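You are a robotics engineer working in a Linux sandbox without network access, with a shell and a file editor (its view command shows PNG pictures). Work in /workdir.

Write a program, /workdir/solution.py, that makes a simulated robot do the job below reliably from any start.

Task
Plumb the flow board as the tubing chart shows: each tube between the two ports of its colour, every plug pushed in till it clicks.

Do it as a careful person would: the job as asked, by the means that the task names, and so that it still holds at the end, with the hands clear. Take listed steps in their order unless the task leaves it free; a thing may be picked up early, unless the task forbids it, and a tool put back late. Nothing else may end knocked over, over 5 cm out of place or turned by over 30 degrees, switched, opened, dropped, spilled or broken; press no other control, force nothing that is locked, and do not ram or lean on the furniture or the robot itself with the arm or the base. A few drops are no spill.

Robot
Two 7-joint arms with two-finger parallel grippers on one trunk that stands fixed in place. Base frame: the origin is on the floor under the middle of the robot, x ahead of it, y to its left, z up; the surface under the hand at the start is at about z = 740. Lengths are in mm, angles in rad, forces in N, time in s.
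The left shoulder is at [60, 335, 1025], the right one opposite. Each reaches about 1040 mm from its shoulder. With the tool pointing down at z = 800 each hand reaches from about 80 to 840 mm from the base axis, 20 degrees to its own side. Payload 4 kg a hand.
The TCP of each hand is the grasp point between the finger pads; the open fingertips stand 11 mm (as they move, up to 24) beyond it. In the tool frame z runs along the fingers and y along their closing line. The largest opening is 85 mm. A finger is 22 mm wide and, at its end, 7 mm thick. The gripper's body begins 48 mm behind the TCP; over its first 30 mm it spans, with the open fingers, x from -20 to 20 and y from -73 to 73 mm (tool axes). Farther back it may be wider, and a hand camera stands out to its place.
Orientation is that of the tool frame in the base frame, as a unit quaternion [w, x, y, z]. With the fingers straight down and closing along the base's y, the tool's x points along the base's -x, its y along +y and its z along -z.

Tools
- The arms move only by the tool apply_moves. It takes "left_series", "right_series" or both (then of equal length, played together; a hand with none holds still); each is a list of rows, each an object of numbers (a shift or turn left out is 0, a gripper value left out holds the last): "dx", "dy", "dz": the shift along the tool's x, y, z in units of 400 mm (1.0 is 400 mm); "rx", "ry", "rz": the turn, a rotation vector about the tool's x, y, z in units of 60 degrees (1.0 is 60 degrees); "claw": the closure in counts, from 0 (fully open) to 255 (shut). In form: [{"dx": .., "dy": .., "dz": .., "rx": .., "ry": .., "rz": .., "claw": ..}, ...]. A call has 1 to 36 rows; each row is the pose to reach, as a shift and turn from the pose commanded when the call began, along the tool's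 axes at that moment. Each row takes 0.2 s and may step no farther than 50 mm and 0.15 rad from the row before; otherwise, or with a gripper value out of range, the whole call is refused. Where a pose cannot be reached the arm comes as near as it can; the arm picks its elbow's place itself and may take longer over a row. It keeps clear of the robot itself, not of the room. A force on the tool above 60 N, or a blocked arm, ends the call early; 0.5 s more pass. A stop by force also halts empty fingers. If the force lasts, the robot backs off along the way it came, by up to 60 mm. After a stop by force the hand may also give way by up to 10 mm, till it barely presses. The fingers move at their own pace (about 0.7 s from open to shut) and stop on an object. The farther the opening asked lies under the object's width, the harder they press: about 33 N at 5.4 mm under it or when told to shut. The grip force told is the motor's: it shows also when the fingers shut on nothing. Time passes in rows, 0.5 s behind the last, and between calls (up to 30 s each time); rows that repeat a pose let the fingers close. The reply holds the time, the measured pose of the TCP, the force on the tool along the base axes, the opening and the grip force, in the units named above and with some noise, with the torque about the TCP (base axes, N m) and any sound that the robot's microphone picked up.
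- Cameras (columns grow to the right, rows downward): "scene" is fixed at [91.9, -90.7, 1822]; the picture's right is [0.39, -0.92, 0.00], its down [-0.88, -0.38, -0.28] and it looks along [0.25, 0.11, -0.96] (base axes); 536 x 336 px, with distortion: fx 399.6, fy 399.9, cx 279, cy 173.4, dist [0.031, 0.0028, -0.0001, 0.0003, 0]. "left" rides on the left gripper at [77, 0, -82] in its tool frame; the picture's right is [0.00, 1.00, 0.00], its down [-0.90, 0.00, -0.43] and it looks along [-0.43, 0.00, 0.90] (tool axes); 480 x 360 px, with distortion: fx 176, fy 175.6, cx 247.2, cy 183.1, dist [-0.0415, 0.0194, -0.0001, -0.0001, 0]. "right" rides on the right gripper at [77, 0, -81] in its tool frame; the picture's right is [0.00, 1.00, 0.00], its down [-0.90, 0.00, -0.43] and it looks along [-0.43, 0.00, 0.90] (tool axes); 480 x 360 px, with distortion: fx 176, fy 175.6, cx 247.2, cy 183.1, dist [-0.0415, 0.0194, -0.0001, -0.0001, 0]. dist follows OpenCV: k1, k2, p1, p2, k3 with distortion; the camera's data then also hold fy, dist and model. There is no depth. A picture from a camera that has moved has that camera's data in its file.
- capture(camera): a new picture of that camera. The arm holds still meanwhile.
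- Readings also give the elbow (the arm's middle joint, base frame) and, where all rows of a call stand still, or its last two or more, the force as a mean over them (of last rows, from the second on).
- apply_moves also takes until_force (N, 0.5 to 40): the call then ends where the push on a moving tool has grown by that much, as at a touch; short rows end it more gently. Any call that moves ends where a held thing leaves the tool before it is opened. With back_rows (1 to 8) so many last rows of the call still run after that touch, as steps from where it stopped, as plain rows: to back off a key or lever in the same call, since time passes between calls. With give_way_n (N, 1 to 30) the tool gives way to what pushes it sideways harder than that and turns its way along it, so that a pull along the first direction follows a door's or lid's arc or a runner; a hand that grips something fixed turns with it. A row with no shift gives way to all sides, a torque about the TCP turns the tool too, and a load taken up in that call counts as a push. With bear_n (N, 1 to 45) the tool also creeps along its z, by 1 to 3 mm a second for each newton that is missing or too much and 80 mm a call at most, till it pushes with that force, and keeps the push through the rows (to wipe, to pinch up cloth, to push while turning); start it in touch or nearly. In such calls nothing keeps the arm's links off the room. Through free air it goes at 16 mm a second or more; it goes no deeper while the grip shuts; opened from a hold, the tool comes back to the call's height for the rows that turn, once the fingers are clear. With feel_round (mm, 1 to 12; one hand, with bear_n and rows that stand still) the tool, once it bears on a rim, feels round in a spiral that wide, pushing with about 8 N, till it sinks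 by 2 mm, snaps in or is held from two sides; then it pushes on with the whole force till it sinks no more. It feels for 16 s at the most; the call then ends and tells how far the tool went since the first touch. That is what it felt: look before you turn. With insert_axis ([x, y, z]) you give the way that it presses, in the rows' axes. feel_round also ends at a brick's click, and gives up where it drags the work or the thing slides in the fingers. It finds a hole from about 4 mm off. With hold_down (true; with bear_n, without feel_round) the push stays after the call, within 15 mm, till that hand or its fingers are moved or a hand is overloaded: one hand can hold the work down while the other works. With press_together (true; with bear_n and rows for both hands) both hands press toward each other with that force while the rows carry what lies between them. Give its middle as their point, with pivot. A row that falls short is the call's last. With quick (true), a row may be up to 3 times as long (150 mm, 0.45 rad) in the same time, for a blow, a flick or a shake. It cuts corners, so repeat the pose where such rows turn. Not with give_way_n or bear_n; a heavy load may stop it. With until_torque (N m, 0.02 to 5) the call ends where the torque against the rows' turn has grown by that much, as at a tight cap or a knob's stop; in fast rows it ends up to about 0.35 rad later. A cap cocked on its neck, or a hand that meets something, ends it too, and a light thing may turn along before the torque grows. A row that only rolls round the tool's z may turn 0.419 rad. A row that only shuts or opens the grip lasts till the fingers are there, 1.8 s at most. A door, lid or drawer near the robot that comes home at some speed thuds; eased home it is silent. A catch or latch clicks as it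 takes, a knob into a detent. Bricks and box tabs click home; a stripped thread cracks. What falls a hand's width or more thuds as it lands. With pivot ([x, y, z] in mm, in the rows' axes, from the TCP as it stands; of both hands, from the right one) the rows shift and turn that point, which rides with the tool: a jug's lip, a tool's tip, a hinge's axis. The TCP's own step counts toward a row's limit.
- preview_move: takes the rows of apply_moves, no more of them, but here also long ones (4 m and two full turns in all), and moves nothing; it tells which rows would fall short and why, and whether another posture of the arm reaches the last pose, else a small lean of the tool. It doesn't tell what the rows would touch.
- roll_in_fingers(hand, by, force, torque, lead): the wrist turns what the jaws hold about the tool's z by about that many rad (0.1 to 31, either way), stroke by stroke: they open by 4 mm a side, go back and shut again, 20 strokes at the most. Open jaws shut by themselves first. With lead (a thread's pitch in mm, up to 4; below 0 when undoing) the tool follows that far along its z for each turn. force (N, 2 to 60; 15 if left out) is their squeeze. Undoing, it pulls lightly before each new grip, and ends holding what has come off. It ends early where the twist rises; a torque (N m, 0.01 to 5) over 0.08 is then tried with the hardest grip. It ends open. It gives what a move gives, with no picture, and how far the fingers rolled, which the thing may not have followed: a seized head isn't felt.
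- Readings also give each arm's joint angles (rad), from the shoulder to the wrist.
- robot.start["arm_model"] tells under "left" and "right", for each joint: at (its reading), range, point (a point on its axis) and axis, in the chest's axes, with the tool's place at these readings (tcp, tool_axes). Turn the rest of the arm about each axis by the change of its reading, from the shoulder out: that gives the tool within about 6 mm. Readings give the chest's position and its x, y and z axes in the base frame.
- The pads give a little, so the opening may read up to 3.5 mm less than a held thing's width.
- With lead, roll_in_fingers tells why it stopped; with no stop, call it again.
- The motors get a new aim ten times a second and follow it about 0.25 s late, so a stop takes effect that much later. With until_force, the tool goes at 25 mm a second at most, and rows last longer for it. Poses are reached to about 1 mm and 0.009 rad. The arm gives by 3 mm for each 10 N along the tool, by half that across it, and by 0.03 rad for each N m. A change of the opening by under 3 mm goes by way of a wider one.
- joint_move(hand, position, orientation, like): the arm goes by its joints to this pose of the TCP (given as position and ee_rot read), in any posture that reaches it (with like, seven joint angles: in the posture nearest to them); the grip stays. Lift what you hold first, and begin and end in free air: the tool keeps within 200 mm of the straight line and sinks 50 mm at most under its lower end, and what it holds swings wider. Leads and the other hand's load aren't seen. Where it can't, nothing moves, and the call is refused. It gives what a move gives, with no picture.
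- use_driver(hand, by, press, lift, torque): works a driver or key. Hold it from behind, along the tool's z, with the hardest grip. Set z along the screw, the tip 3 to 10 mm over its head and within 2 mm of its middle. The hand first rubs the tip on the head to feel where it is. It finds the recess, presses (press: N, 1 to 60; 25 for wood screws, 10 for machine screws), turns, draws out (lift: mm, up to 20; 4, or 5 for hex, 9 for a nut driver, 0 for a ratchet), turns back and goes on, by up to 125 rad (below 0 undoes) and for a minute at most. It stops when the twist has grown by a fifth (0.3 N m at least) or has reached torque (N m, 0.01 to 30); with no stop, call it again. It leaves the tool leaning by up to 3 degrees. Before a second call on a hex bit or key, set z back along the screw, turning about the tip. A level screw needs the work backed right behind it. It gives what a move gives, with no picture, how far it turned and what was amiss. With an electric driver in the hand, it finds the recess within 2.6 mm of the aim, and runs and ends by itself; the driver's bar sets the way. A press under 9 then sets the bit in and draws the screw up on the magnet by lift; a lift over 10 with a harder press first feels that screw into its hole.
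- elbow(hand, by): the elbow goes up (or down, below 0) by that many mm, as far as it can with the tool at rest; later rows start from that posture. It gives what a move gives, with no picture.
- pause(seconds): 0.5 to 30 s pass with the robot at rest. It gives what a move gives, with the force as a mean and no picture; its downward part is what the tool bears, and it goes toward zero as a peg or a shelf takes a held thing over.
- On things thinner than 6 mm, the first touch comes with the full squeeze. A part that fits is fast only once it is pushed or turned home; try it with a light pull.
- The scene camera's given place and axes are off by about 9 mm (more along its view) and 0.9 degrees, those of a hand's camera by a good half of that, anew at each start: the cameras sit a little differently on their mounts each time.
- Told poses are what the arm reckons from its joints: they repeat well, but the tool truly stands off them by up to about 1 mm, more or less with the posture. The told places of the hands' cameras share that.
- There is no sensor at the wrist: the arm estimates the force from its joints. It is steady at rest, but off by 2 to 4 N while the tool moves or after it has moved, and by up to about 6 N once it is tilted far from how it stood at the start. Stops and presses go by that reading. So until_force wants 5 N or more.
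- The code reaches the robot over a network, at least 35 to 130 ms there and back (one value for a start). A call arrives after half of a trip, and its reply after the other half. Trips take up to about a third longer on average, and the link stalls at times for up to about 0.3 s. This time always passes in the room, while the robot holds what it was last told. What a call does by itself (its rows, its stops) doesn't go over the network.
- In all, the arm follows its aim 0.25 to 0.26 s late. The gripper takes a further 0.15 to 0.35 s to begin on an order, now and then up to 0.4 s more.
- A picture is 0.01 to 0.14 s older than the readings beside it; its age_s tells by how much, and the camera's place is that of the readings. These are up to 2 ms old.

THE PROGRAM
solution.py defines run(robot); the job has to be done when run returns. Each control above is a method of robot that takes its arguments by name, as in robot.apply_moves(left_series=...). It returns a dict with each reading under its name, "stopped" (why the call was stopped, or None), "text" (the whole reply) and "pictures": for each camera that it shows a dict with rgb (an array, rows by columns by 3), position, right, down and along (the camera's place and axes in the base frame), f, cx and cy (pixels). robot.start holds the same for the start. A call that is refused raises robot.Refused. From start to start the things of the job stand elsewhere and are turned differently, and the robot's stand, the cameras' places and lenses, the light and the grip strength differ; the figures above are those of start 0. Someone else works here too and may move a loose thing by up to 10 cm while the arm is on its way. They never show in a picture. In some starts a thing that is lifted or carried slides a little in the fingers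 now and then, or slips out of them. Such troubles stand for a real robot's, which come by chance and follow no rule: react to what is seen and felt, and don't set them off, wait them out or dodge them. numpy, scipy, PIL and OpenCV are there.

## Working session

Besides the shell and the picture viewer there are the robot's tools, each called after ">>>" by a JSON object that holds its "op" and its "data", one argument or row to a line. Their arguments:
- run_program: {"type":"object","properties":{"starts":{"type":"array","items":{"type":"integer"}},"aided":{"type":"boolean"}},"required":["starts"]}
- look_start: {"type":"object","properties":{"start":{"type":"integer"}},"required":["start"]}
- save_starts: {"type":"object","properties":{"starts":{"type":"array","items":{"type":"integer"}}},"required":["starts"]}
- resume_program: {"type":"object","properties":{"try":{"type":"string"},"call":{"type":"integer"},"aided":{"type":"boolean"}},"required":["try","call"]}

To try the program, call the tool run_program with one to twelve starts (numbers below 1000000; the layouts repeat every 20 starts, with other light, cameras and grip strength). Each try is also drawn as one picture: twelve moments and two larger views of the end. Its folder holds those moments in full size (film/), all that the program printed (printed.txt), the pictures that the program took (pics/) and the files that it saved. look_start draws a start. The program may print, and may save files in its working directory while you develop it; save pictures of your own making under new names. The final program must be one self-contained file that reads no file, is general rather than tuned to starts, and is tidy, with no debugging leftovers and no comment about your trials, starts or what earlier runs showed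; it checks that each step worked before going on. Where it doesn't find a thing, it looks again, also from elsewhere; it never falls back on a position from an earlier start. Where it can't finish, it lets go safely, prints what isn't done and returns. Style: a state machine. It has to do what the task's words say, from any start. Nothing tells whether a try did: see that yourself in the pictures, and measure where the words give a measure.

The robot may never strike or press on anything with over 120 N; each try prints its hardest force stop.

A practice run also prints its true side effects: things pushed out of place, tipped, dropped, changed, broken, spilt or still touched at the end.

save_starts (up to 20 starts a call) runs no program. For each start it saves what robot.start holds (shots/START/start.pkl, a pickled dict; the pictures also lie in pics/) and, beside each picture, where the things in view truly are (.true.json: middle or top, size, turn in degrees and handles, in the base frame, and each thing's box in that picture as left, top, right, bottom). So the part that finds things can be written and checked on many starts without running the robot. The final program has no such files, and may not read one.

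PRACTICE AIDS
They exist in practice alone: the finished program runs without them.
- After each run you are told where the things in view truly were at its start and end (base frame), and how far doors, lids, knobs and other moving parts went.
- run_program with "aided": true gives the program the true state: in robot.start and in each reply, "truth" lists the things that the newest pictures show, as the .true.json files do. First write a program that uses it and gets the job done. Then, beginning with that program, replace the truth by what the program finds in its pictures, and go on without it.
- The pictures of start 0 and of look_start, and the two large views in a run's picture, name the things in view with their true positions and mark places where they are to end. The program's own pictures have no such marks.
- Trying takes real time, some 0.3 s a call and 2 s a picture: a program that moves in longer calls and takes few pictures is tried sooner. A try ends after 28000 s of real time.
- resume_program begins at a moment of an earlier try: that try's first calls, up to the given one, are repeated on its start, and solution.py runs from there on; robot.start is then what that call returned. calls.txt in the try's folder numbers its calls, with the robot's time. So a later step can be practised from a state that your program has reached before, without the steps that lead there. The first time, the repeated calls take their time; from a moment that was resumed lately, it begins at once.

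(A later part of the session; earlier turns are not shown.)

```bash
cd /workdir; cat src/b_vision.py
```

```text
# ---------------------------------------------------------------- pictures

def ramp(values, low, high):
    return np.clip((values - low) / (high - low), 0, 1)


def likeness(rgb, colour, white):
    """How much pixels look like a tube colour or like a plug's tan tip, from 0 to 1."""
    hue, saturation, value = np.moveaxis(cv2.cvtColor(rgb, cv2.COLOR_RGB2HSV), -1, 0)
    if colour == "black":
        return ramp(np.log((value + 4) / white), -0.45, -1.55) * ramp(saturation, 0.65, 0.4)
    middle, width, pale, full = {
        "red": (0, 14, 0.3, 0.55), "yellow": (49, 9, 0.42, 0.65), "green": (125, 27, 0.28, 0.5),
        "blue": (222, 20, 0.28, 0.52), "tan": (34, 16, 0.12, 0.3)}[colour]
    away = np.abs((hue - middle + 180) % 360 - 180)
    return ramp(away, width + 10, width) * ramp(saturation, pale, full) * ramp(value, 12, 28)


class Camera:
    """The camera of a picture; `mount` is its shift and turn (rad) from its told place."""

    def __init__(self, picture, mount=np.zeros(6)):
        axes = np.column_stack([picture[key] for key in ("right", "down", "along")])
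        self.picture = picture
        self.position = picture["position"] + axes @ mount[:3]
        self.axes = axes @ Rotation.from_rotvec(mount[3:]).as_matrix()
        self.focal = picture["f"]

    def project(self, points):
        picture = self.picture
        local = (points - self.position) @ self.axes
        depth = np.maximum(local[..., 2], 1.0)
        x, y = np.clip(local[..., 0] / depth, -3, 3), np.clip(local[..., 1] / depth, -3, 3)
        k1, k2, p1, p2, k3 = picture.get("dist", np.zeros(5))
        r2 = x * x + y * y
        radial = 1 + r2 * (k1 + r2 * (k2 + r2 * k3))
        column = x * radial + 2 * p1 * x * y + p2 * (r2 + 2 * x * x)
        row = y * radial + 2 * p2 * x * y + p1 * (r2 + 2 * y * y)
        return np.stack([column * self.focal + picture["cx"],
                         row * picture.get("fy", self.focal) + picture["cy"]], axis=-1)


class View(Camera):
    """A picture that is looked up by points in the room. `hand` is (TCP, tool axes, opening)."""

    def __init__(self, picture, mount=np.zeros(6), gains=np.ones(3), hand=None):
        super().__init__(picture, mount)
        self.rgb = (picture["rgb"] * gains).astype(np.float32)
        self.free = np.ones(self.rgb.shape[:2], np.float32)
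        if hand is not None:
            self._hide_fingers(*hand)
        self.white = np.percentile(self.rgb.max(axis=2)[self.free > 0], 75)
        self._layers = {}

    def _hide_fingers(self, position, axes, width):
        corners = [self.project(position + lattice(*box) @ axes.T) for box in finger_boxes(width)]
        for pad, *links in (corners[:4], corners[4:]):
            for outline in (pad, np.vstack(links[:2]), links[2]):
                cv2.fillConvexPoly(self.free, cv2.convexHull(np.rint(outline).astype(np.int32)), 0)

    def sample(self, image, points):
        """The image's values at points in the room, 0 outside the picture."""
        return self.read(image, self.project(points))

    @staticmethod
    def read(image, pixels, method=cv2.INTER_LINEAR):
        flat = pixels.reshape(-1, 2).astype(np.float32)
        block = np.resize(flat, (len(flat) // 1024 + 1, 1024, 2))
        values = cv2.remap(image, block, None, method).reshape(-1, *image.shape[2:])
        return values[:len(flat)].reshape(pixels.shape[:-1] + image.shape[2:])

    def layers(self, colour):
        """Likeness to the colour, likeness to a plug's tip, and visibility, as one image."""
        if colour not in self._layers:
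            smooth = cv2.GaussianBlur(self.rgb, (0, 0), 0.6)
            maps = [likeness(smooth, name, self.white) * self.free for name in (colour, "tan")]
            self._layers[colour] = np.dstack(maps + [self.free]).astype(np.float32)
        return self._layers[colour]


# ---------------------------------------------------------------- board and chart

def shades(rgb):
    """Brightness and two colour contrasts, on a log scale."""
    mix = np.array([[0.33, 1.2, 0.5], [0.33, -1.2, 0.5], [0.33, 0.0, -1.0]], np.float32)
    return np.log(np.asarray(rgb, np.float32) + 15) @ mix


def pattern(chart):
    """Points on the board, or on its drawing, with their shades."""
    uv = lattice(np.arange(-168.0, 169, 12), np.arange(-92.0, 93, 11))
    uv = uv[np.linalg.norm(uv[:, None] - np.array(list(PORTS.values())), axis=2).min(axis=1) > 10]
    rgb = np.tile(PAPER_RGB if chart else PLATE_RGB, (len(uv), 1))
    for middle, half, radius, _, real, drawn in BLOCKS:
        rgb[outline_gap(uv, middle, half, radius) < 0] = drawn if chart else real
    if chart:
        return on_chart(uv), shades(rgb)
    height = board_height(uv)
    unshaded = height == board_height(uv, margin=8)
    return np.column_stack([uv, height])[unshaded], shades(rgb)[unshaded]


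def find_pattern(views, chart, guesses):
    """The frame, near one of the guesses (x, y, yaw), in which the pattern fits the views best."""
    points, wanted = pattern(chart)
    images = [np.dstack([shades(cv2.GaussianBlur(v.rgb, (0, 0), 1.5)), v.free]) for v in views]

    def score(places, stride=1):
        local, model = points[::stride], wanted[::stride]
        world = (places[:, None, :3] + local[:, :1] * level(places[:, 3:])
                 + local[:, 1:2] * level(places[:, 3:] + 90) + local[:, 2:] * UP)
        total, weight = 0.0, 0.0
        for view, image in zip(views, images):
            seen = view.sample(image, world)
            free = seen[..., 3:] > 0.99
            count = free.sum(axis=1, keepdims=True) + 1e-6
            a, b = ((x - (x * free).sum(axis=1, keepdims=True) / count) * free
                    for x in (seen[..., :3], model))
            norm = np.sqrt((a * a).sum(axis=(1, 2)) * (b * b).sum(axis=(1, 2))) + 1e-6
            share = (count.ravel() / len(local)) ** 2
            total, weight = total + share * (a * b).sum(axis=(1, 2)) / norm, weight + share
        return total / np.maximum(weight, 0.7)

    places = np.insert(np.asarray(guesses, float), 2, TABLE_Z, axis=1)
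    rough = np.concatenate([score(part, 3) for part in np.array_split(places, len(places) // 1500 + 1)])
    fits = [climb(score, place, (10, 10, 6, 4), 8, 100) for place in places[np.argsort(-rough)[:4]]]
    best, quality = max(fits, key=lambda fit: fit[1])
    return Frame(*best), quality


def peak(scores):
    """Row and column of an array's maximum, to a fraction of a cell; None on its rim."""
    row, column = np.unravel_index(scores.argmax(), scores.shape)
    if not (0 < row < scores.shape[0] - 1 and 0 < column < scores.shape[1] - 1):
        return None
    lines = (scores[row - 1:row + 2, column], scores[row, column - 1:column + 2])
    return np.array([row, column]) + [(a - c) / (2 * (a - 2 * b + c) - 1e-9) for a, b, c in lines]


def find_rings(view, board, reach=6.0, cell=0.4):
    """The pixels at the middles of the port rings that the view shows whole."""
    steps = cell * np.arange(-round((11.6 + reach) / cell), round((11.6 + reach) / cell) + 1)
    patch = lattice(steps, steps, [0.0]).reshape(len(steps), len(steps), 3)
    rim = round(reach / cell)
    radius = np.linalg.norm(patch, axis=2)[rim:-rim, rim:-rim]
    ring = ((radius < RING_RADIUS) - 0.6 * (radius < HOLE_RADIUS)).astype(np.float32)
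    ring = cv2.GaussianBlur(ring, (0, 0), 2)
    found = {}
    for name in RINGED_PORTS:
        middle = port_place(board, name)
        if view.sample(view.free, middle + patch[rim:-rim, rim:-rim]).min() < 1:
            continue
        grey = view.sample(view.rgb, middle + patch).mean(axis=2)
        scores = cv2.matchTemplate(grey, ring, cv2.TM_CCOEFF_NORMED)
        best = peak(scores)
        if best is not None and scores.max() > 0.8:
            found[name] = view.project(middle + np.append((best - rim) * cell, 0))
    return found


def calibrate(sightings, board):
    """Fit the board's frame and a camera's mount to (picture, rings) pairs; also the error in px."""
    def misses(x):
        frame, parts = Frame(*x[:4]), []
        for (picture, rings), wobble in zip(sightings, x[10:].reshape(-1, 6)):
            places = np.array([port_place(frame, name) for name in rings])
            parts.append(Camera(picture, x[4:10] + wobble).project(places) - list(rings.values()))
        return np.concatenate(parts).ravel()

    leeway = np.array([1e3, 1e3, 3, 1e3] + [10] * 3 + [0.015] * 3
                      + ([0.3] * 3 + [0.0007] * 3) * len(sightings))
    start = np.zeros(len(leeway))
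    start[:4] = *board.origin[:2], TABLE_Z, board.yaw
    fit = start
    for loss in ("linear", "soft_l1"):
        fit = least_squares(lambda x: np.append(misses(x) / 0.15, (x - start) / leeway), fit,
                            loss=loss, f_scale=2.0, x_scale="jac").x
    return Frame(*fit[:4]), fit[4:10], np.median(np.abs(misses(fit)))


def plate_colour(view, board):
    """The colour in which the view shows the board's grey plate."""
    points, _ = pattern(chart=False)
    places = board.to_base(points[points[:, 2] == PLATE_TOP])
    return np.median(view.sample(view.rgb, places)[view.sample(view.free, places) == 1], axis=0)


def read_chart(view, chart):
    """The two ports of each colour, or None where the view doesn't show that beyond doubt."""
    spot = lattice([-3.0, 0, 3], [-3.0, 0, 3])
    paper = view.sample(view.rgb, chart.to_base(pattern(chart=True)[0]))
    white = np.percentile(paper, 70, axis=0).astype(np.float32)
    routes = {colour: [] for colour in COLOURS}
    for name, uv in PORTS.items():
        places = chart.to_base(on_chart(uv + spot))
        rgb = view.sample(view.rgb, places[None]) * 200 / white
        votes = {colour: np.median(likeness(rgb, colour, 200)) for colour in COLOURS}
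        colour = max(votes, key=votes.get)
        if votes[colour] < 0.3 or view.sample(view.free, places).min() < 1:
            return None
        routes[colour].append(name)
    return routes if all(len(names) == 2 for names in routes.values()) else None


# ---------------------------------------------------------------- plugs

def outline_points(camera, middles, axes, marks):
    """Points on the outlines of plugs as a camera sees them.

    A mark is (along the axis, sideways, bulge of an end face, shift along the axis's image).
    """
    ray = unit(middles - camera.position)
    side = unit(np.cross(axes, ray))
    forward = np.cross(ray, side)
    along, sideways, bulge, shift = (marks[:, k, None] for k in range(4))
    centres = middles[:, None] + along * axes[:, None]
    slant = ((centres - camera.position) * axes[:, None]).sum(axis=2, keepdims=True)
    rim = np.cross(axes, side)[:, None] * np.sign(slant)
    return centres + sideways * side[:, None] + bulge * rim + shift * forward[:, None]


PLUG_ZONES = {
    "body": np.vstack([lattice([-11, -5, 1, 7], [-5, 0, 5], [0], [0]),
                       lattice([BODY[0]], [-3, 3], [-6], [2]), lattice([BODY[1]], [-4.5, 4.5], [5], [-2])]),
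    "left": lattice([-11, -5, 1, 7], [-9.5], [0], [0]),
    "right": lattice([-11, -5, 1, 7], [9.5], [0], [0]),
    "front": lattice([BODY[1]], [-6, 6], [4], [3]),
    "back": lattice([BODY[0]], [-6.5, 6.5], [-3], [-3.5]),
    "neck": lattice([-16, -19, -24], [0], [0], [0]),
    "tip": lattice([15, 18], [0], [0], [0]),
}


def plug_scores(view, colour, middles, axes):
    """How well plugs at these places explain the view: 1 at best, near 0 for nothing there."""
    marks = np.vstack(list(PLUG_ZONES.values()))
    seen = view.sample(view.layers(colour), outline_points(view, middles, axes, marks))
    ends = np.cumsum([len(zone) for zone in PLUG_ZONES.values()])[:-1]
    body, left, right, front, back, neck, tip = (z.mean(axis=1) for z in np.split(seen, ends, axis=1))
    around = np.array([z[:, 0] + 0.4 * (1 - z[:, 2]) for z in (left, right, front, back)])
    ground = 0.7 * around.mean(axis=0) + 0.3 * around.max(axis=0)
    ends_match = 0.15 * (neck[:, 0] - tip[:, 0]) + 0.15 * tip[:, 1] * body[:, 0]
    return 0.7 * (body[:, 0] - ground) + ends_match


def fit_plug(views, colour, guess, spread, swing):
    """The plug near a guess that fits all views best; `swing` is the leeway of its axis."""
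    def score(x):
        size = np.linalg.norm(x[:, 3:], axis=1)
        scores = [plug_scores(view, colour, x[:, :3], unit(x[:, 3:])) for view in views]
        return np.mean(scores, axis=0) - 0.1 * (size - 1) ** 2

    leeway = np.append(np.broadcast_to(spread, 3), np.broadcast_to(swing, 3))
    best, quality = climb(score, np.append(guess.middle, guess.axis), leeway)
    return Plug(best[:3], unit(best[3:]), quality)


def search_plugs(views, colour, places, axes, spread, swing, count):
    """The best few plugs that lie apart, starting from all pairs of these places and axes."""
    shown = np.min([view.sample(view.layers(colour), places)[:, 0] for view in views], axis=0)
    places = places[shown > 0.2]
    if not len(places):
        return []
    scores = np.array([np.mean([plug_scores(view, colour, places, np.tile(axis, (len(places), 1)))
                                for view in views], axis=0) for axis in axes])
    plugs = []
    while len(plugs) < count and scores.max() > 0.1:
        axis, place = np.unravel_index(scores.argmax(), scores.shape)
        plugs.append(fit_plug(views, colour, Plug(places[place], axes[axis]), spread, swing))
        scores[:, np.linalg.norm(places - places[place], axis=1) < 20] = 0
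    return sorted(plugs, key=lambda plug: -plug.score)


def find_lying(view, colour, board, chart):
    """Plugs of a colour that seem to lie flat on the table or on the board."""
    local = lattice(np.arange(-640.0, 720, 4), np.arange(-150.0, 420, 4), [0.0])
    local[:, 2] = board_height(local, margin=3) + BODY[2]
    places = board.to_base(local)
    for share in (0.0, 0.15, 0.3, 0.5):
        sight = chart.to_local(places + share * (view.position - places))
        places = places[sight[:, 2] > chart_height(sight, margin=0)]
    axes = level(np.arange(0.0, 360, 20))
    return search_plugs([view], colour, places, axes, (2, 2, 0), (0.15, 0.15, 0), count=5)


def find_hanging(views, colour, near):
    """The plug that hangs tip down somewhere near a place, or None."""
    span = np.arange(-70.0, 71, 3.5)
    places = near + lattice(span, span, np.arange(-45.0, 61, 3.5))
    axes = unit(lattice([-0.3, 0, 0.3], [-0.3, 0, 0.3], [-1.0]))
    plugs = search_plugs(views, colour, places, axes, 2.0, 0.12, count=3)
    return plugs[0] if plugs else None


def edge_marks():
    """Marks on a plug's outline, and the same marks 1 mm farther out."""
    sides = [(s, BODY[2]) for s in np.arange(-12.0, 9, 2)] + [(s, TIP[2]) for s in (14, 15.5, 17, 18)]
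    sides += [(s, NECK[2]) for s in (-18.5, -17)] + [(s, TUBE_RADIUS) for s in (-23, -25)]
    marks = [((s, sign * r, 0, 0), (0, sign, 0, 0)) for s, r in sides for sign in (-1, 1)]
    for s, radius, offsets in ((BODY[0], BODY[2], (5.2,)), (BODY[1], BODY[2], (4, 5.2)),
                               (TIP[1], TIP[2] - 0.5, (0.6,))):
        for offset, sign in itertools.product(offsets, (-1, 1)):
            bulge = np.sign(s) * np.sqrt(radius ** 2 - offset ** 2)
            marks.append(((s, sign * offset, bulge, 0), (0, 0, 0, np.sign(s))))
    inner, outward = np.array(marks).transpose(1, 0, 2)
    return inner, inner + outward


def find_edges(view, plug, reach):
    """Pixels on the edges next to a plug's outline, their normals and their weights."""
    inner, outer = (view.project(outline_points(view, plug.middle[None], plug.axis[None], marks)[0])
                    for marks in edge_marks())
    normals = unit(outer - inner)
    steps = np.arange(-4, 4.01, 0.125)
    lines = inner[:, None] + steps[:, None] * normals[:, None]
    profile = view.read(np.sqrt(view.rgb), lines, cv2.INTER_CUBIC)
    slope = np.linalg.norm(profile[:, 12:] - profile[:, :-12], axis=2)
    steps = steps[6:-6]
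    crests = slope * (slope == maximum_filter(slope, size=(1, 7)))
    best = (crests * np.exp(-0.5 * (steps / reach) ** 2)).argmax(axis=1)
    weights = ramp(slope[np.arange(len(best)), best], 0.3, 2.0) * (np.abs(steps[best]) < steps[-1])
    weights *= view.read(view.free, lines).min(axis=1)
    return inner + steps[best, None] * normals, normals, weights


def sharpen_plug(views, plug):
    """Fit a plug's outline to the edges in the views; its score is the share of edges that fit."""
    marks, _ = edge_marks()
    start = fit = np.append(plug.middle, plug.axis)

    def misses(x):
        outlines = (v.project(outline_points(v, x[None, :3], unit(x[None, 3:]), marks)[0]) for v in views)
        return np.concatenate([((outline - pixels) * normals).sum(axis=1)
                               for outline, (pixels, normals, _) in zip(outlines, edges)])

    for reach in (2.0, 1.3, 1.0):
        edges = [find_edges(view, Plug(fit[:3], unit(fit[3:])), reach) for view in views]
        weights = np.concatenate([edge[2] for edge in edges])
        fit = least_squares(lambda x: np.append(misses(x) * weights, (x - start) / np.repeat([15, 1], 3)),
                            fit, loss="cauchy", f_scale=0.4 * reach).x
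    return Plug(fit[:3], unit(fit[3:]), np.mean((np.abs(misses(fit)) < 0.8) & (weights > 0.2)))
```

```bash
cd /workdir; cat dev/base.py; cat dev/kin.py; cat dev/tv.py; cat mont.py; cat tr.py
```

```text
import time, pickle
import numpy as np, cv2
from scipy.spatial.transform import Rotation as Rot
UP=np.array([0,0,1.]); 
def unit(v): v=np.asarray(v,float); return v/np.linalg.norm(v)
def hdir(deg): a=np.radians(deg); return np.array([np.cos(a),np.sin(a),0.])
def frame(x,z): 
    z=unit(z); x=unit(x-z*(x@z)); return np.column_stack([x,np.cross(z,x),z])
def tilted(az,th):
    "tool x toward azimuth az; z tilted by th toward it"
    a=hdir(az); t=np.radians(th); return frame(np.sin(t)*UP+np.cos(t)*a,-np.cos(t)*UP+np.sin(t)*a)
class Bot:
    def __init__(s,robot):
        global LOG; LOG=open('log.txt','w')
        s.r=robot; s.last=robot.start; s.n=0; s.log=[]; s.t0=time.time(); s.cmd={h:s.pose(h) for h in('left','right')}
    def pose(s,h):
        q=s.last[h+'_ee_rot']; return np.array(s.last[h+'_position'],float),Rot.from_quat([q[1],q[2],q[3],q[0]]).as_matrix()
    def take(s,rep,tag=''):
        s.last={**s.last,**rep}
        return rep
    def show(s,h,tag=''):
        l=s.last; print(file=LOG,flush=True,*(tag,'t',l['time'],'rt %.0f'%(time.time()-s.t0),h,l[h+'_position'],'F',l[h+'_force'],'w',l[h+'_width'],'g',l[h+'_grasp_force'],'q',l[h+'_joint angles'],'stop',l['stopped'],[x for x in l['text'].split('\n') if not x.startswith(('left_','right_','chest','time'))]))
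    def move(s,goals,claw={},step=40,turn=0.12,hold=0,**kw):
        d={}; n=1
        for h,(p,R) in goals.items():
            p0,R0=s.cmd[h]
            if R is None: R=R0
            s.cmd[h]=(np.asarray(p,float),R)
            d[h]=(R0.T@(np.asarray(p,float)-p0),Rot.from_matrix(R0.T@R).as_rotvec())
            n=max(n,int(np.ceil(max(np.linalg.norm(d[h][0])/step,np.linalg.norm(d[h][1])/turn))))
        n=min(n,36-hold)
        args={}
        for h,(t,r) in d.items():
            rows=[]
            for i in list(range(1,n+1))+[n]*hold:
                row=dict(zip(('dx','dy','dz','rx','ry','rz'),map(float,np.r_[t*i/n/400,r*i/n/(np.pi/3)])))
                if h in claw: row['claw']=claw[h]
                rows.append(row)
            args[h+'_series']=rows
        rep=s.take(s.r.apply_moves(**args,**kw))
        if rep['stopped'] or 'bear_n' in kw:
            for h in goals: s.cmd[h]=s.pose(h)
        for h in goals: s.show(h,'move err %.1f'%np.linalg.norm(s.pose(h)[0]-goals[h][0]))
        return rep
    def go(s,h,p,R=None,claw=None,**kw): return s.move({h:(np.asarray(p,float),R)},{} if claw is None else {h:claw},**kw)
    def grip(s,h,c):
        rep=s.take(s.r.apply_moves(**{h+'_series':[{'claw':c}]})); s.show(h,'grip %d'%c); return rep
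    def cap(s,c,name=None):
        rep=s.r.capture(camera=c); s.take(rep); pic=rep['pictures'][c]
        name=name or 'c%02d_%s'%(s.n,c); s.n+=1
        pickle.dump(dict(pic=pic,state={k:v for k,v in s.last.items() if k!='pictures'}),open(name+'.pkl','wb'))
        print('cap',name,s.last['time'],'rt %.0f'%(time.time()-s.t0),file=LOG,flush=True)
        return pic
class Chain:
    def __init__(s,start,h):
        m=start['arm_model'][h]; C=np.array(start['chest axes']).T; o=np.array(start['chest position'])
        s.at=np.array(m['at']); s.lim=np.array(m['range']); s.pt=np.array(m['point'])@C.T+o
        s.ax=np.array([unit(C@a) for a in np.array(m['axis'])]); s.tcp=C@m['tcp']+o; s.R=C@np.array(m['tool_axes']).T
        s.K=[np.array([[0,-a[2],a[1]],[a[2],0,-a[0]],[-a[1],a[0],0]]) for a in s.ax]; s.K2=[k@k for k in s.K]
    def fk(s,q):
        R=np.eye(3); t=np.zeros(3); P=np.empty((7,3)); A=np.empty((7,3))
        for i,d in enumerate(q-s.at):
            P[i]=R@s.pt[i]+t; A[i]=R@s.ax[i]
            R=R@(np.eye(3)+np.sin(d)*s.K[i]+(1-np.cos(d))*s.K2[i]); t=P[i]-R@s.pt[i]
        return R@s.tcp+t,R@s.R,P,A
    def ik(s,q,p,R,W=np.ones(7),it=8):
        q=np.array(q,float)
        for _ in range(it):
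            p0,R0,P,A=s.fk(q); e=np.r_[(p-p0)/1000,Rot.from_matrix(R@R0.T).as_rotvec()]
            if abs(e).max()<2e-4: break
            J=np.c_[np.cross(A,p0-P)/1000,A].T*W
            q+=W*(J.T@np.linalg.solve(J@J.T+1e-5*np.eye(6),e))
        return q,abs(e).max()
    def follow(s,q,p,R,W=np.ones(7)):
        p0,R0,_,_=s.fk(np.array(q)); r=Rot.from_matrix(R0.T@R).as_rotvec()
        for f in np.linspace(0,1,21)[1:]: q,e=s.ik(q,p0+(p-p0)*f,R0@Rot.from_rotvec(r*f).as_matrix(),W)
        return q
import pickle,json,sys,time
exec(open('src/a_model.py').read()+open('src/b_vision.py').read())
np.set_printoptions(precision=2,suppress=True,linewidth=170)
def hand(st,h):
    q=st[h+'_ee_rot']; return np.array(st[h+'_position']),Rotation.from_quat(q[1:]+q[:1]).as_matrix(),st[h+'_width']
def truth(s):
    th={}
    for c in ('scene','left','right'):
        for t in json.load(open(f'shots/{s}/pics/000_{c}.true.json'))['things']: th[(t['name'],tuple(t['centre']))]=t
    return list(th.values())
def load(f): return pickle.load(open(f,'rb'))
def pview(f,mount=np.zeros(6)):
    d=load(f); h='left' if 'left' in f else 'right'; return View(d['pic'],mount,hand=hand(d['state'],h))
import sys,cv2,numpy as np,pickle,glob
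# mont.py out cols scale files...
out,cols,sc=sys.argv[1],int(sys.argv[2]),float(sys.argv[3])
ims=[]
for f in sys.argv[4:]:
    im=pickle.load(open(f,'rb'))['pic']['rgb'][...,::-1] if f.endswith('pkl') else cv2.imread(f)
    if im.shape[:2]==(360,480): im=im[::-1,::-1]
    im=cv2.resize(np.ascontiguousarray(im),None,fx=sc,fy=sc,interpolation=cv2.INTER_CUBIC if sc>1 else cv2.INTER_AREA)
    cv2.putText(im,f.split('/')[-1][:-4],(3,14),0,0.5,(0,255,255),1)
    ims.append(im)
H=max(i.shape[0] for i in ims);W=max(i.shape[1] for i in ims)
rows=-(-len(ims)//cols); o=np.zeros((rows*H,cols*W,3),np.uint8)
for k,i in enumerate(ims): o[k//cols*H:k//cols*H+i.shape[0],k%cols*W:k%cols*W+i.shape[1]]=i
cv2.imwrite('/workdir/v/'+out+'.png',o)
import json,pickle,numpy as np
for s in range(20):
    th={}
    for c in ('scene','left','right'):
        for t in json.load(open(f'shots/{s}/pics/000_{c}.true.json'))['things']:
            th[(t['name'],tuple(t.get('centre',t.get('top',[]))))]=t
    d=pickle.load(open(f'shots/{s}/start.pkl','rb'))
    print(s,'L',np.round(d['left_position']),'R',np.round(d['right_position']),'f',d['pictures']['left']['f'],d['chest position'], [{k:v for k,v in t.items() if k not in('box','tilt')} for t in th.values() if 'tube' not in t['name']])
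    print('    ',' '.join(f"{t['name'][:3]}({t['centre'][0]:.0f},{t['centre'][1]:.0f},{t['centre'][2]:.0f};{t['yaw']:.0f})" for t in th.values() if 'plug' in t['name']))
```

View /workdir/start0/pics/000_scene.png

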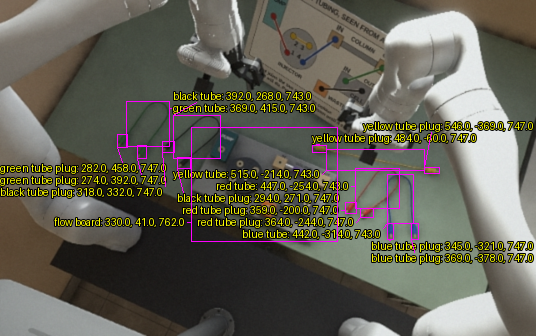

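```bash
cd /workdir; python tr.py | cut -c1-420; cat dev/e3.py dev/e5.py; ls runs/004_start7 runs/007_start7
```

```text
0 L [ 433.  153. 1079.] R [ 433. -156. 1068.] f 176.0 [0.1, 0.0, 1024.6] [{'name': 'flow board', 'centre': [330.0, 41.0, 762.0], 'size': [350.0, 196.0, 45.0], 'yaw': -90.0, 'foot_top_z': [740.0, 785.0]}]
     red(359,-200,747;69) red(364,-244,747;137) yel(484,-60,747;8) yel(546,-369,747;-172) blu(345,-321,747;111) blu(369,-378,747;109) gre(282,458,747;82) gre(274,392,747;82) bla(318,332,747;67) bla(294,271,747;67)
1 L [ 516.  170. 1023.] R [ 528. -342. 1006.] f 176.0 [-0.1, 0.1, 1024.7] [{'name': 'tubing chart', 'centre': [731.0, 7.0, 873.0], 'size': [420.0, 193.0, 265.0], 'yaw': -71.0, 'foot_top_z': [740.0, 1005.0]}]
     red(441,-242,747;-94) red(439,-306,747;-75) yel(537,-125,747;15) yel(610,-432,747;-167) blu(291,-295,747;118) blu(328,-350,747;122) gre(324,433,747;90) gre(326,367,747;90) bla(414,280,747;86) bla(413,214,747;86)
2 L [ 442.  124. 1074.] R [ 546. -308.  998.] f 176.0 [0.1, 0.2, 1024.6] [{'name': 'tubing chart', 'centre': [726.0, -170.0, 873.0], 'size': [420.0, 193.0, 265.0], 'yaw': -93.0, 'foot_top_z': [740.0, 1005.0]}]
     red(463,-290,747;98) red(473,-355,747;103) yel(573,-213,747;89) yel(579,-529,747;178) blu(392,-371,747;81) blu(384,-436,747;81) gre(458,367,747;104) gre(476,304,747;104) bla(427,255,747;101) bla(442,191,747;101)
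3 L [ 376.   -6. 1095.] R [ 423. -342. 1086.] f 176.0 [-0.1, -0.1, 1024.8] [{'name': 'flow board', 'centre': [335.0, -108.0, 762.0], 'size': [350.0, 196.0, 45.0], 'yaw': -95.0, 'foot_top_z': [740.0, 785.0]}]
     red(312,-330,747;107) red(333,-392,747;106) yel(486,-173,747;-8) yel(456,-488,747;-4) blu(400,-421,747;89) blu(401,-487,747;88) gre(364,340,747;76) gre(350,275,747;76) bla(346,198,747;102) bla(362,134,747;103)
4 L [ 504.  202. 1053.] R [ 480. -254. 1003.] f 176.0 [0.1, -0.0, 1024.7] [{'name': 'tubing chart', 'centre': [684.0, -6.0, 873.0], 'size': [420.0, 193.0, 265.0], 'yaw': -88.0, 'foot_top_z': [740.0, 1005.0]}]
     red(396,-233,747;110) red(423,-293,747;-172) yel(554,-74,747;-4) yel(525,-388,747;168) blu(296,-318,747;114) blu(325,-378,747;114) gre(365,408,747;76) gre(350,344,747;76) bla(399,269,747;70) bla(379,206,747;75)
5 L [ 504.  205. 1048.] R [ 464. -283. 1067.] f 176.0 [-0.1, 0.1, 1024.9] [{'name': 'flow board', 'centre': [486.0, 8.0, 762.0], 'size': [350.0, 196.0, 45.0], 'yaw': -87.0, 'foot_top_z': [740.0, 785.0]}]
     red(439,-224,747;64) red(413,-284,747;65) yel(648,-140,747;-8) yel(624,-455,747;-107) blu(538,-320,747;92) blu(546,-391,747;93) gre(466,430,747;116) gre(497,372,747;116) bla(517,297,747;113) bla(545,237,747;113)
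6 L [ 516.  173. 1002.] R [ 496. -222.  999.] f 176.0 [0.1, -0.0, 1024.9] [{'name': 'tubing chart', 'centre': [710.0, 78.0, 873.0], 'size': [420.0, 193.0, 265.0], 'yaw': -101.0, 'foot_top_z': [740.0, 1005.0]}]
     red(313,-221,747;89) red(314,-287,747;88) yel(548,-24,747;8) yel(611,-333,747;-172) blu(407,-253,747;144) blu(371,-309,747;54) gre(289,375,747;97) gre(299,310,747;97) bla(404,273,747;110) bla(428,212,747;110)
7 L [ 444.  119. 1041.] R [ 478. -260. 1080.] f 176.0 [-0.1, -0.1, 1024.7] [{'name': 'flow board', 'centre': [429.0, 0.0, 762.0], 'size': [350.0, 196.0, 45.0], 'yaw': -95.0, 'foot_top_z': [740.0, 785.0]}]
     red(463,-247,747;121) red(498,-303,747;125) yel(575,-136,747;93) yel(607,-450,747;-177) blu(391,-315,747;98) blu(404,-380,747;99) gre(446,397,747;81) gre(439,332,747;82) bla(362,285,747;69) bla(341,222,747;69)
8 L [ 436.  147. 1093.] R [ 510. -321.  990.] f 176.0 [0.1, 0.1, 1024.8] [{'name': 'tubing chart', 'centre': [651.0, -28.0, 873.0], 'size': [420.0, 193.0, 265.0], 'yaw': -80.0, 'foot_top_z': [740.0, 1005.0]}]
     red(336,-219,747;79) red(327,-284,747;78) yel(459,-71,747;9) yel(522,-381,747;-86) blu(413,-340,747;119) blu(423,-388,747;109) gre(314,437,747;63) gre(287,377,747;63) bla(248,291,747;94) bla(255,226,747;94)
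9 L [ 508.  193. 1004.] R [ 486. -244.  992.] f 176.0 [-0.1, -0.1, 1024.8] [{'name': 'tubing chart', 'centre': [711.0, -59.0, 873.0], 'size': [420.0, 193.0, 265.0], 'yaw': -80.0, 'foot_top_z': [740.0, 1005.0]}]
     red(380,-243,747;117) red(411,-304,747;-152) yel(525,-139,747;27) yel(576,-445,747;-5) blu(323,-344,747;122) blu(360,-399,747;122) gre(411,311,747;76) gre(396,246,747;84) bla(333,295,747;78) bla(321,230,747;78)
10 L [ 450.   98. 1075.] R [ 469. -275. 1061.] f 176.0 [-0.1, 0.1, 1024.7] [{'name': 'flow board', 'centre': [443.0, -43.0, 762.0], 'size': [350.0, 196.0, 45.0], 'yaw': -93.0, 'foot_top_z': [740.0, 785.0]}]
     red(415,-256,747;59) red(383,-314,747;59) yel(580,-108,747;1) yel(604,-423,747;-179) blu(517,-421,747;57) blu(483,-478,747;57) gre(429,383,747;66) gre(404,322,747;66) bla(350,264,747;81) bla(341,199,747;81)
11 L [ 447.  108. 1052.] R [ 462. -286. 1067.] f 176.0 [0.0, -0.0, 1024.8] [{'name': 'flow board', 'centre': [365.0, -4.0, 762.0], 'size': [350.0, 196.0, 45.0], 'yaw': -88.0, 'foot_top_z': [740.0, 785.0]}]
     red(307,-206,747;95) red(315,-272,747;95) yel(511,-145,747;-3) yel(506,-460,747;-8) blu(336,-359,747;95) blu(345,-425,747;93) gre(373,389,747;76) gre(360,324,747;76) bla(291,266,747;83) bla(285,201,747;83)
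12 L [ 436.  147. 1051.] R [ 492. -231. 1009.] f 176.0 [0.2, 0.1, 1024.7] [{'name': 'flow board', 'centre': [479.0, 36.0, 762.0], 'size': [350.0, 196.0, 45.0], 'yaw': -87.0, 'foot_top_z': [740.0, 785.0]}]
     red(437,-179,747;103) red(454,-243,747;103) yel(627,-100,747;-21) yel(531,-401,747;156) blu(550,-267,747;84) blu(541,-321,748;169) gre(572,453,747;62) gre(543,394,747;62) bla(448,330,747;64) bla(422,269,747;65)
13 L [510. 189. 992.] R [ 472. -269. 1065.] f 176.0 [0.1, 0.1, 1024.8] [{'name': 'tubing chart', 'centre': [690.0, -28.0, 873.0], 'size': [420.0, 193.0, 265.0], 'yaw': -90.0, 'foot_top_z': [740.0, 1005.0]}]
     red(360,-213,747;100) red(373,-277,747;100) yel(516,-94,747;2) yel(545,-408,747;-178) blu(294,-369,747;90) blu(296,-435,747;90) gre(302,390,747;80) gre(292,324,747;80) bla(420,302,747;114) bla(449,243,747;114)
14 L [ 452.   84. 1059.] R [ 550. -435. 1003.] f 176.0 [0.1, -0.1, 1024.9] [{'name': 'tubing chart', 'centre': [646.0, -66.0, 873.0], 'size': [420.0, 193.0, 265.0], 'yaw': -92.0, 'foot_top_z': [740.0, 1005.0]}]
     red(243,-271,747;83) red(235,-336,747;83) yel(491,-110,747;-3) yel(504,-426,747;-89) blu(397,-304,747;-92) blu(402,-370,747;-72) gre(328,365,747;106) gre(348,302,747;106) bla(306,249,747;93) bla(311,183,747;93)
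15 L [ 432.  157. 1097.] R [ 520. -157. 1014.] f 176.0 [-0.1, -0.2, 1024.7] [{'name': 'tubing chart', 'centre': [674.0, 48.0, 873.0], 'size': [420.0, 193.0, 265.0], 'yaw': -104.0, 'foot_top_z': [740.0, 1005.0]}, {'name': 'flow board', 'centre': [321.0, 52.0, 762.0], 'size': [350.0, 196.0, 45.0], 'yaw': -93.0, 'foot_top_z': [740.0, 785.0]}]
     red(317,-185,747;73) red(300,-248,747;73) yel(469,-67,747;0) yel(486,-382,747;180) blu(271,-328,747;62) gre(361,429,747;56) gre(326,373,747;56) bla(253,335,747;83) bla(247,270,747;83)
16 L [ 376.   10. 1021.] R [ 474. -411. 1034.] f 176.0 [-0.0, -0.1, 1024.9] [{'name': 'flow board', 'centre': [455.0, -110.0, 763.0], 'size': [350.0, 196.0, 45.0], 'yaw': -93.0, 'foot_top_z': [740.0, 785.0]}]
     red(420,-350,747;111) red(446,-410,747;111) yel(593,-223,747;7) yel(648,-534,747;-173) blu(383,-482,747;105) blu(402,-546,747;105) gre(411,284,747;113) gre(439,224,747;113) bla(387,174,747;52) bla(350,120,747;57)
17 L [ 432.  157. 1092.] R [ 510. -188. 1018.] f 176.0 [-0.1, -0.3, 1024.8] [{'name': 'tubing chart', 'centre': [709.0, -76.0, 873.0], 'size': [420.0, 193.0, 265.0], 'yaw': -79.0, 'foot_top_z': [740.0, 1005.0]}]
     red(398,-163,747;105) red(415,-227,747;105) yel(521,-55,747;81) yel(513,-371,747;176) blu(301,-329,747;103) blu(318,-392,747;103) gre(375,450,747;99) gre(388,385,747;99) bla(433,343,747;96) bla(442,278,747;96)
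18 L [ 432.  158. 1075.] R [ 475. -265. 1075.] f 176.0 [0.0, -0.1, 1024.7] [{'name': 'flow board', 'centre': [390.0, 3.0, 762.0], 'size': [350.0, 196.0, 45.0], 'yaw': -92.0, 'foot_top_z': [740.0, 785.0]}]
     red(399,-225,747;98) red(409,-290,747;100) yel(538,-80,747;-8) yel(507,-394,747;-6) blu(362,-339,747;94) blu(369,-405,747;95) gre(323,430,747;91) gre(327,364,747;91) bla(391,280,747;125) bla(431,228,747;126)
19 L [ 482.  251. 1070.] R [ 429. -166. 1089.] f 176.0 [-0.0, -0.0, 1024.9] [{'name': 'flow board', 'centre': [458.0, 50.0, 762.0], 'size': [350.0, 196.0, 45.0], 'yaw': -89.0, 'foot_top_z': [740.0, 785.0]}]
     red(365,-174,747;90) red(367,-240,747;90) yel(585,-56,747;4) yel(623,-370,747;-177) blu(456,-296,747;80) blu(447,-361,747;80) gre(496,465,747;60) gre(465,407,747;60) bla(361,344,747;85) bla(357,278,747;85)
def plugs(b,col):
    return [t for t in b.last['truth'] if t['name']==col+' tube plug']
def pp(b,col): print('   PLUGS',[(t['centre'],t['yaw'],t['tilt']) for t in plugs(b,col)])
B0=np.array([429,0,740.]); RB=Rot.from_rotvec([0,0,np.radians(-95.3)]).as_matrix()
def port(u,v): return B0+RB@[u+.42,v-.16,45]
def run(robot):
    b=Bot(robot)
    c=np.array([404,-380,747.]); az=99+90; a=hdir(az)
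    R=tilted(az,0)
    p=c-a*3+UP*18.5
    b.go('right',p+UP*60,R,claw=150); b.cap('right')
    b.go('right',p,R); b.cap('right')
    b.grip('right',255)
    b.go('right',p+UP*200,R)
    b.go('right',[380,-80,1190],tilted(230,-10)); 
    for i in range(3): b.cap('scene'); pp(b,'blue'); 
    b.go('left',[380,80,960],tilted(130,-30),claw=120); b.cap('left'); pp(b,'blue'); b.cap('right'); pp(b,'blue')
    c=np.array(min(plugs(b,'blue'),key=lambda t:t['centre'][2])['centre'])
    for az in (100,160,130):
        R=tilted(az,-30); p=c+UP*4-R@[0,0,16]
        b.go('left',p+hdir(az)*40,R); b.cap('left'); pp(b,'blue')
    b.go('left',p,R,step=10); b.cap('left'); pp(b,'blue'); b.cap('scene')
    b.grip('left',255); b.cap('left'); pp(b,'blue'); b.cap('scene'); b.cap('right')
def plugs(b,col):
    return [t for t in b.last['truth'] if t['name']==col+' tube plug']
def pp(b,col): print('   PLUGS',[(t['centre'],t['yaw'],t['tilt']) for t in plugs(b,col)])
B0=np.array([429,0,740.]); RB=Rot.from_rotvec([0,0,np.radians(-95.3)]).as_matrix()
def port(u,v): return B0+RB@[u+.42,v-.16,45]
def run(robot):
    b=Bot(robot)
    c=np.array([423,-29,874.3]); a=np.sin(.18)*hdir(136)-np.cos(.18)*UP
    p,R=b.pose('left'); tip=R.T@(c+20*a-p); ax=R.T@a; print(tip,ax); tip[1]=0; ax[1]=0
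    th=-np.degrees(np.arctan2(ax[0],ax[2])); R=tilted(130,th)
    P=port(-31,-33); print('port',P,th)
    def rep(tag):
        p1,R1=b.pose('left'); print(tag,b.last['time'],np.round(p1+R1@tip-P,1),np.round(Rot.from_matrix(R.T@R1).as_rotvec()*57.3,1),b.last['left_force'],[x for x in b.last['text'].split('\n') if not x.startswith(('left_','left joints','right_','chest','time'))]); pp(b,'blue')
    b.move({'left':(P+UP*15-R@tip,R),'right':([400,-120,1000],tilted(230,-30))}); rep('above')
    b.go('left',P+UP*3+[1.5,1.5,0]-R@tip,R,step=4); rep('near')
    b.go('left',b.cmd['left'][0],R,hold=2); rep('near')
    b.go('left',b.cmd['left'][0],R,hold=4,bear_n=12,feel_round=4,insert_axis=list(map(float,ax))); rep('feel')
    b.cap('left')
    for i in range(8):
        b.go('left',b.cmd['left'][0]-UP*1.2,None,hold=1); rep('push')
        if 'click' in b.last['text'] or b.last['left_force'][2]>35: break
    b.cap('left'); b.cap('scene')
    for i in range(8):
        b.go('left',b.cmd['left'][0]+UP*2,None,hold=1); rep('pull')
        if b.last['left_force'][2]<-6: break
    b.grip('left',180); b.go('left',b.pose('left')[0]+UP*60); b.cap('left'); pp(b,'blue')
    b.go('left',[380,150,950],tilted(150,-10)); b.cap('left'); b.cap('scene')
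    b.go('right',[420,-120,850],tilted(230,-10)); b.cap('scene'); b.grip('right',150); b.go('right',[420,-250,1000]); b.cap('left'); b.cap('scene'); pp(b,'blue')
runs/004_start7:
c00_right.pkl
c01_right.pkl
c02_scene.pkl
c03_scene.pkl
c04_scene.pkl
c05_left.pkl
c06_right.pkl
c07_left.pkl
c08_left.pkl
c09_left.pkl
c10_left.pkl
c11_scene.pkl
c12_left.pkl
c13_scene.pkl
c14_right.pkl
calls.txt
film
film.png
pics
printed.txt
solution.py

runs/007_start7:
c00_left.pkl
c01_left.pkl
c02_scene.pkl
c03_left.pkl
c04_left.pkl
c05_scene.pkl
c06_scene.pkl
c07_left.pkl
c08_scene.pkl
calls.txt
film
film.png
log.txt
pics
printed.txt
solution.py
```

```bash
cd /workdir; python mont.py a 4 0.9 runs/004_start7/c0[0156789]*.pkl runs/004_start7/c1[024]*.pkl runs/007_start7/c0[0134678]*.pkl
```

```text
(no output)
```

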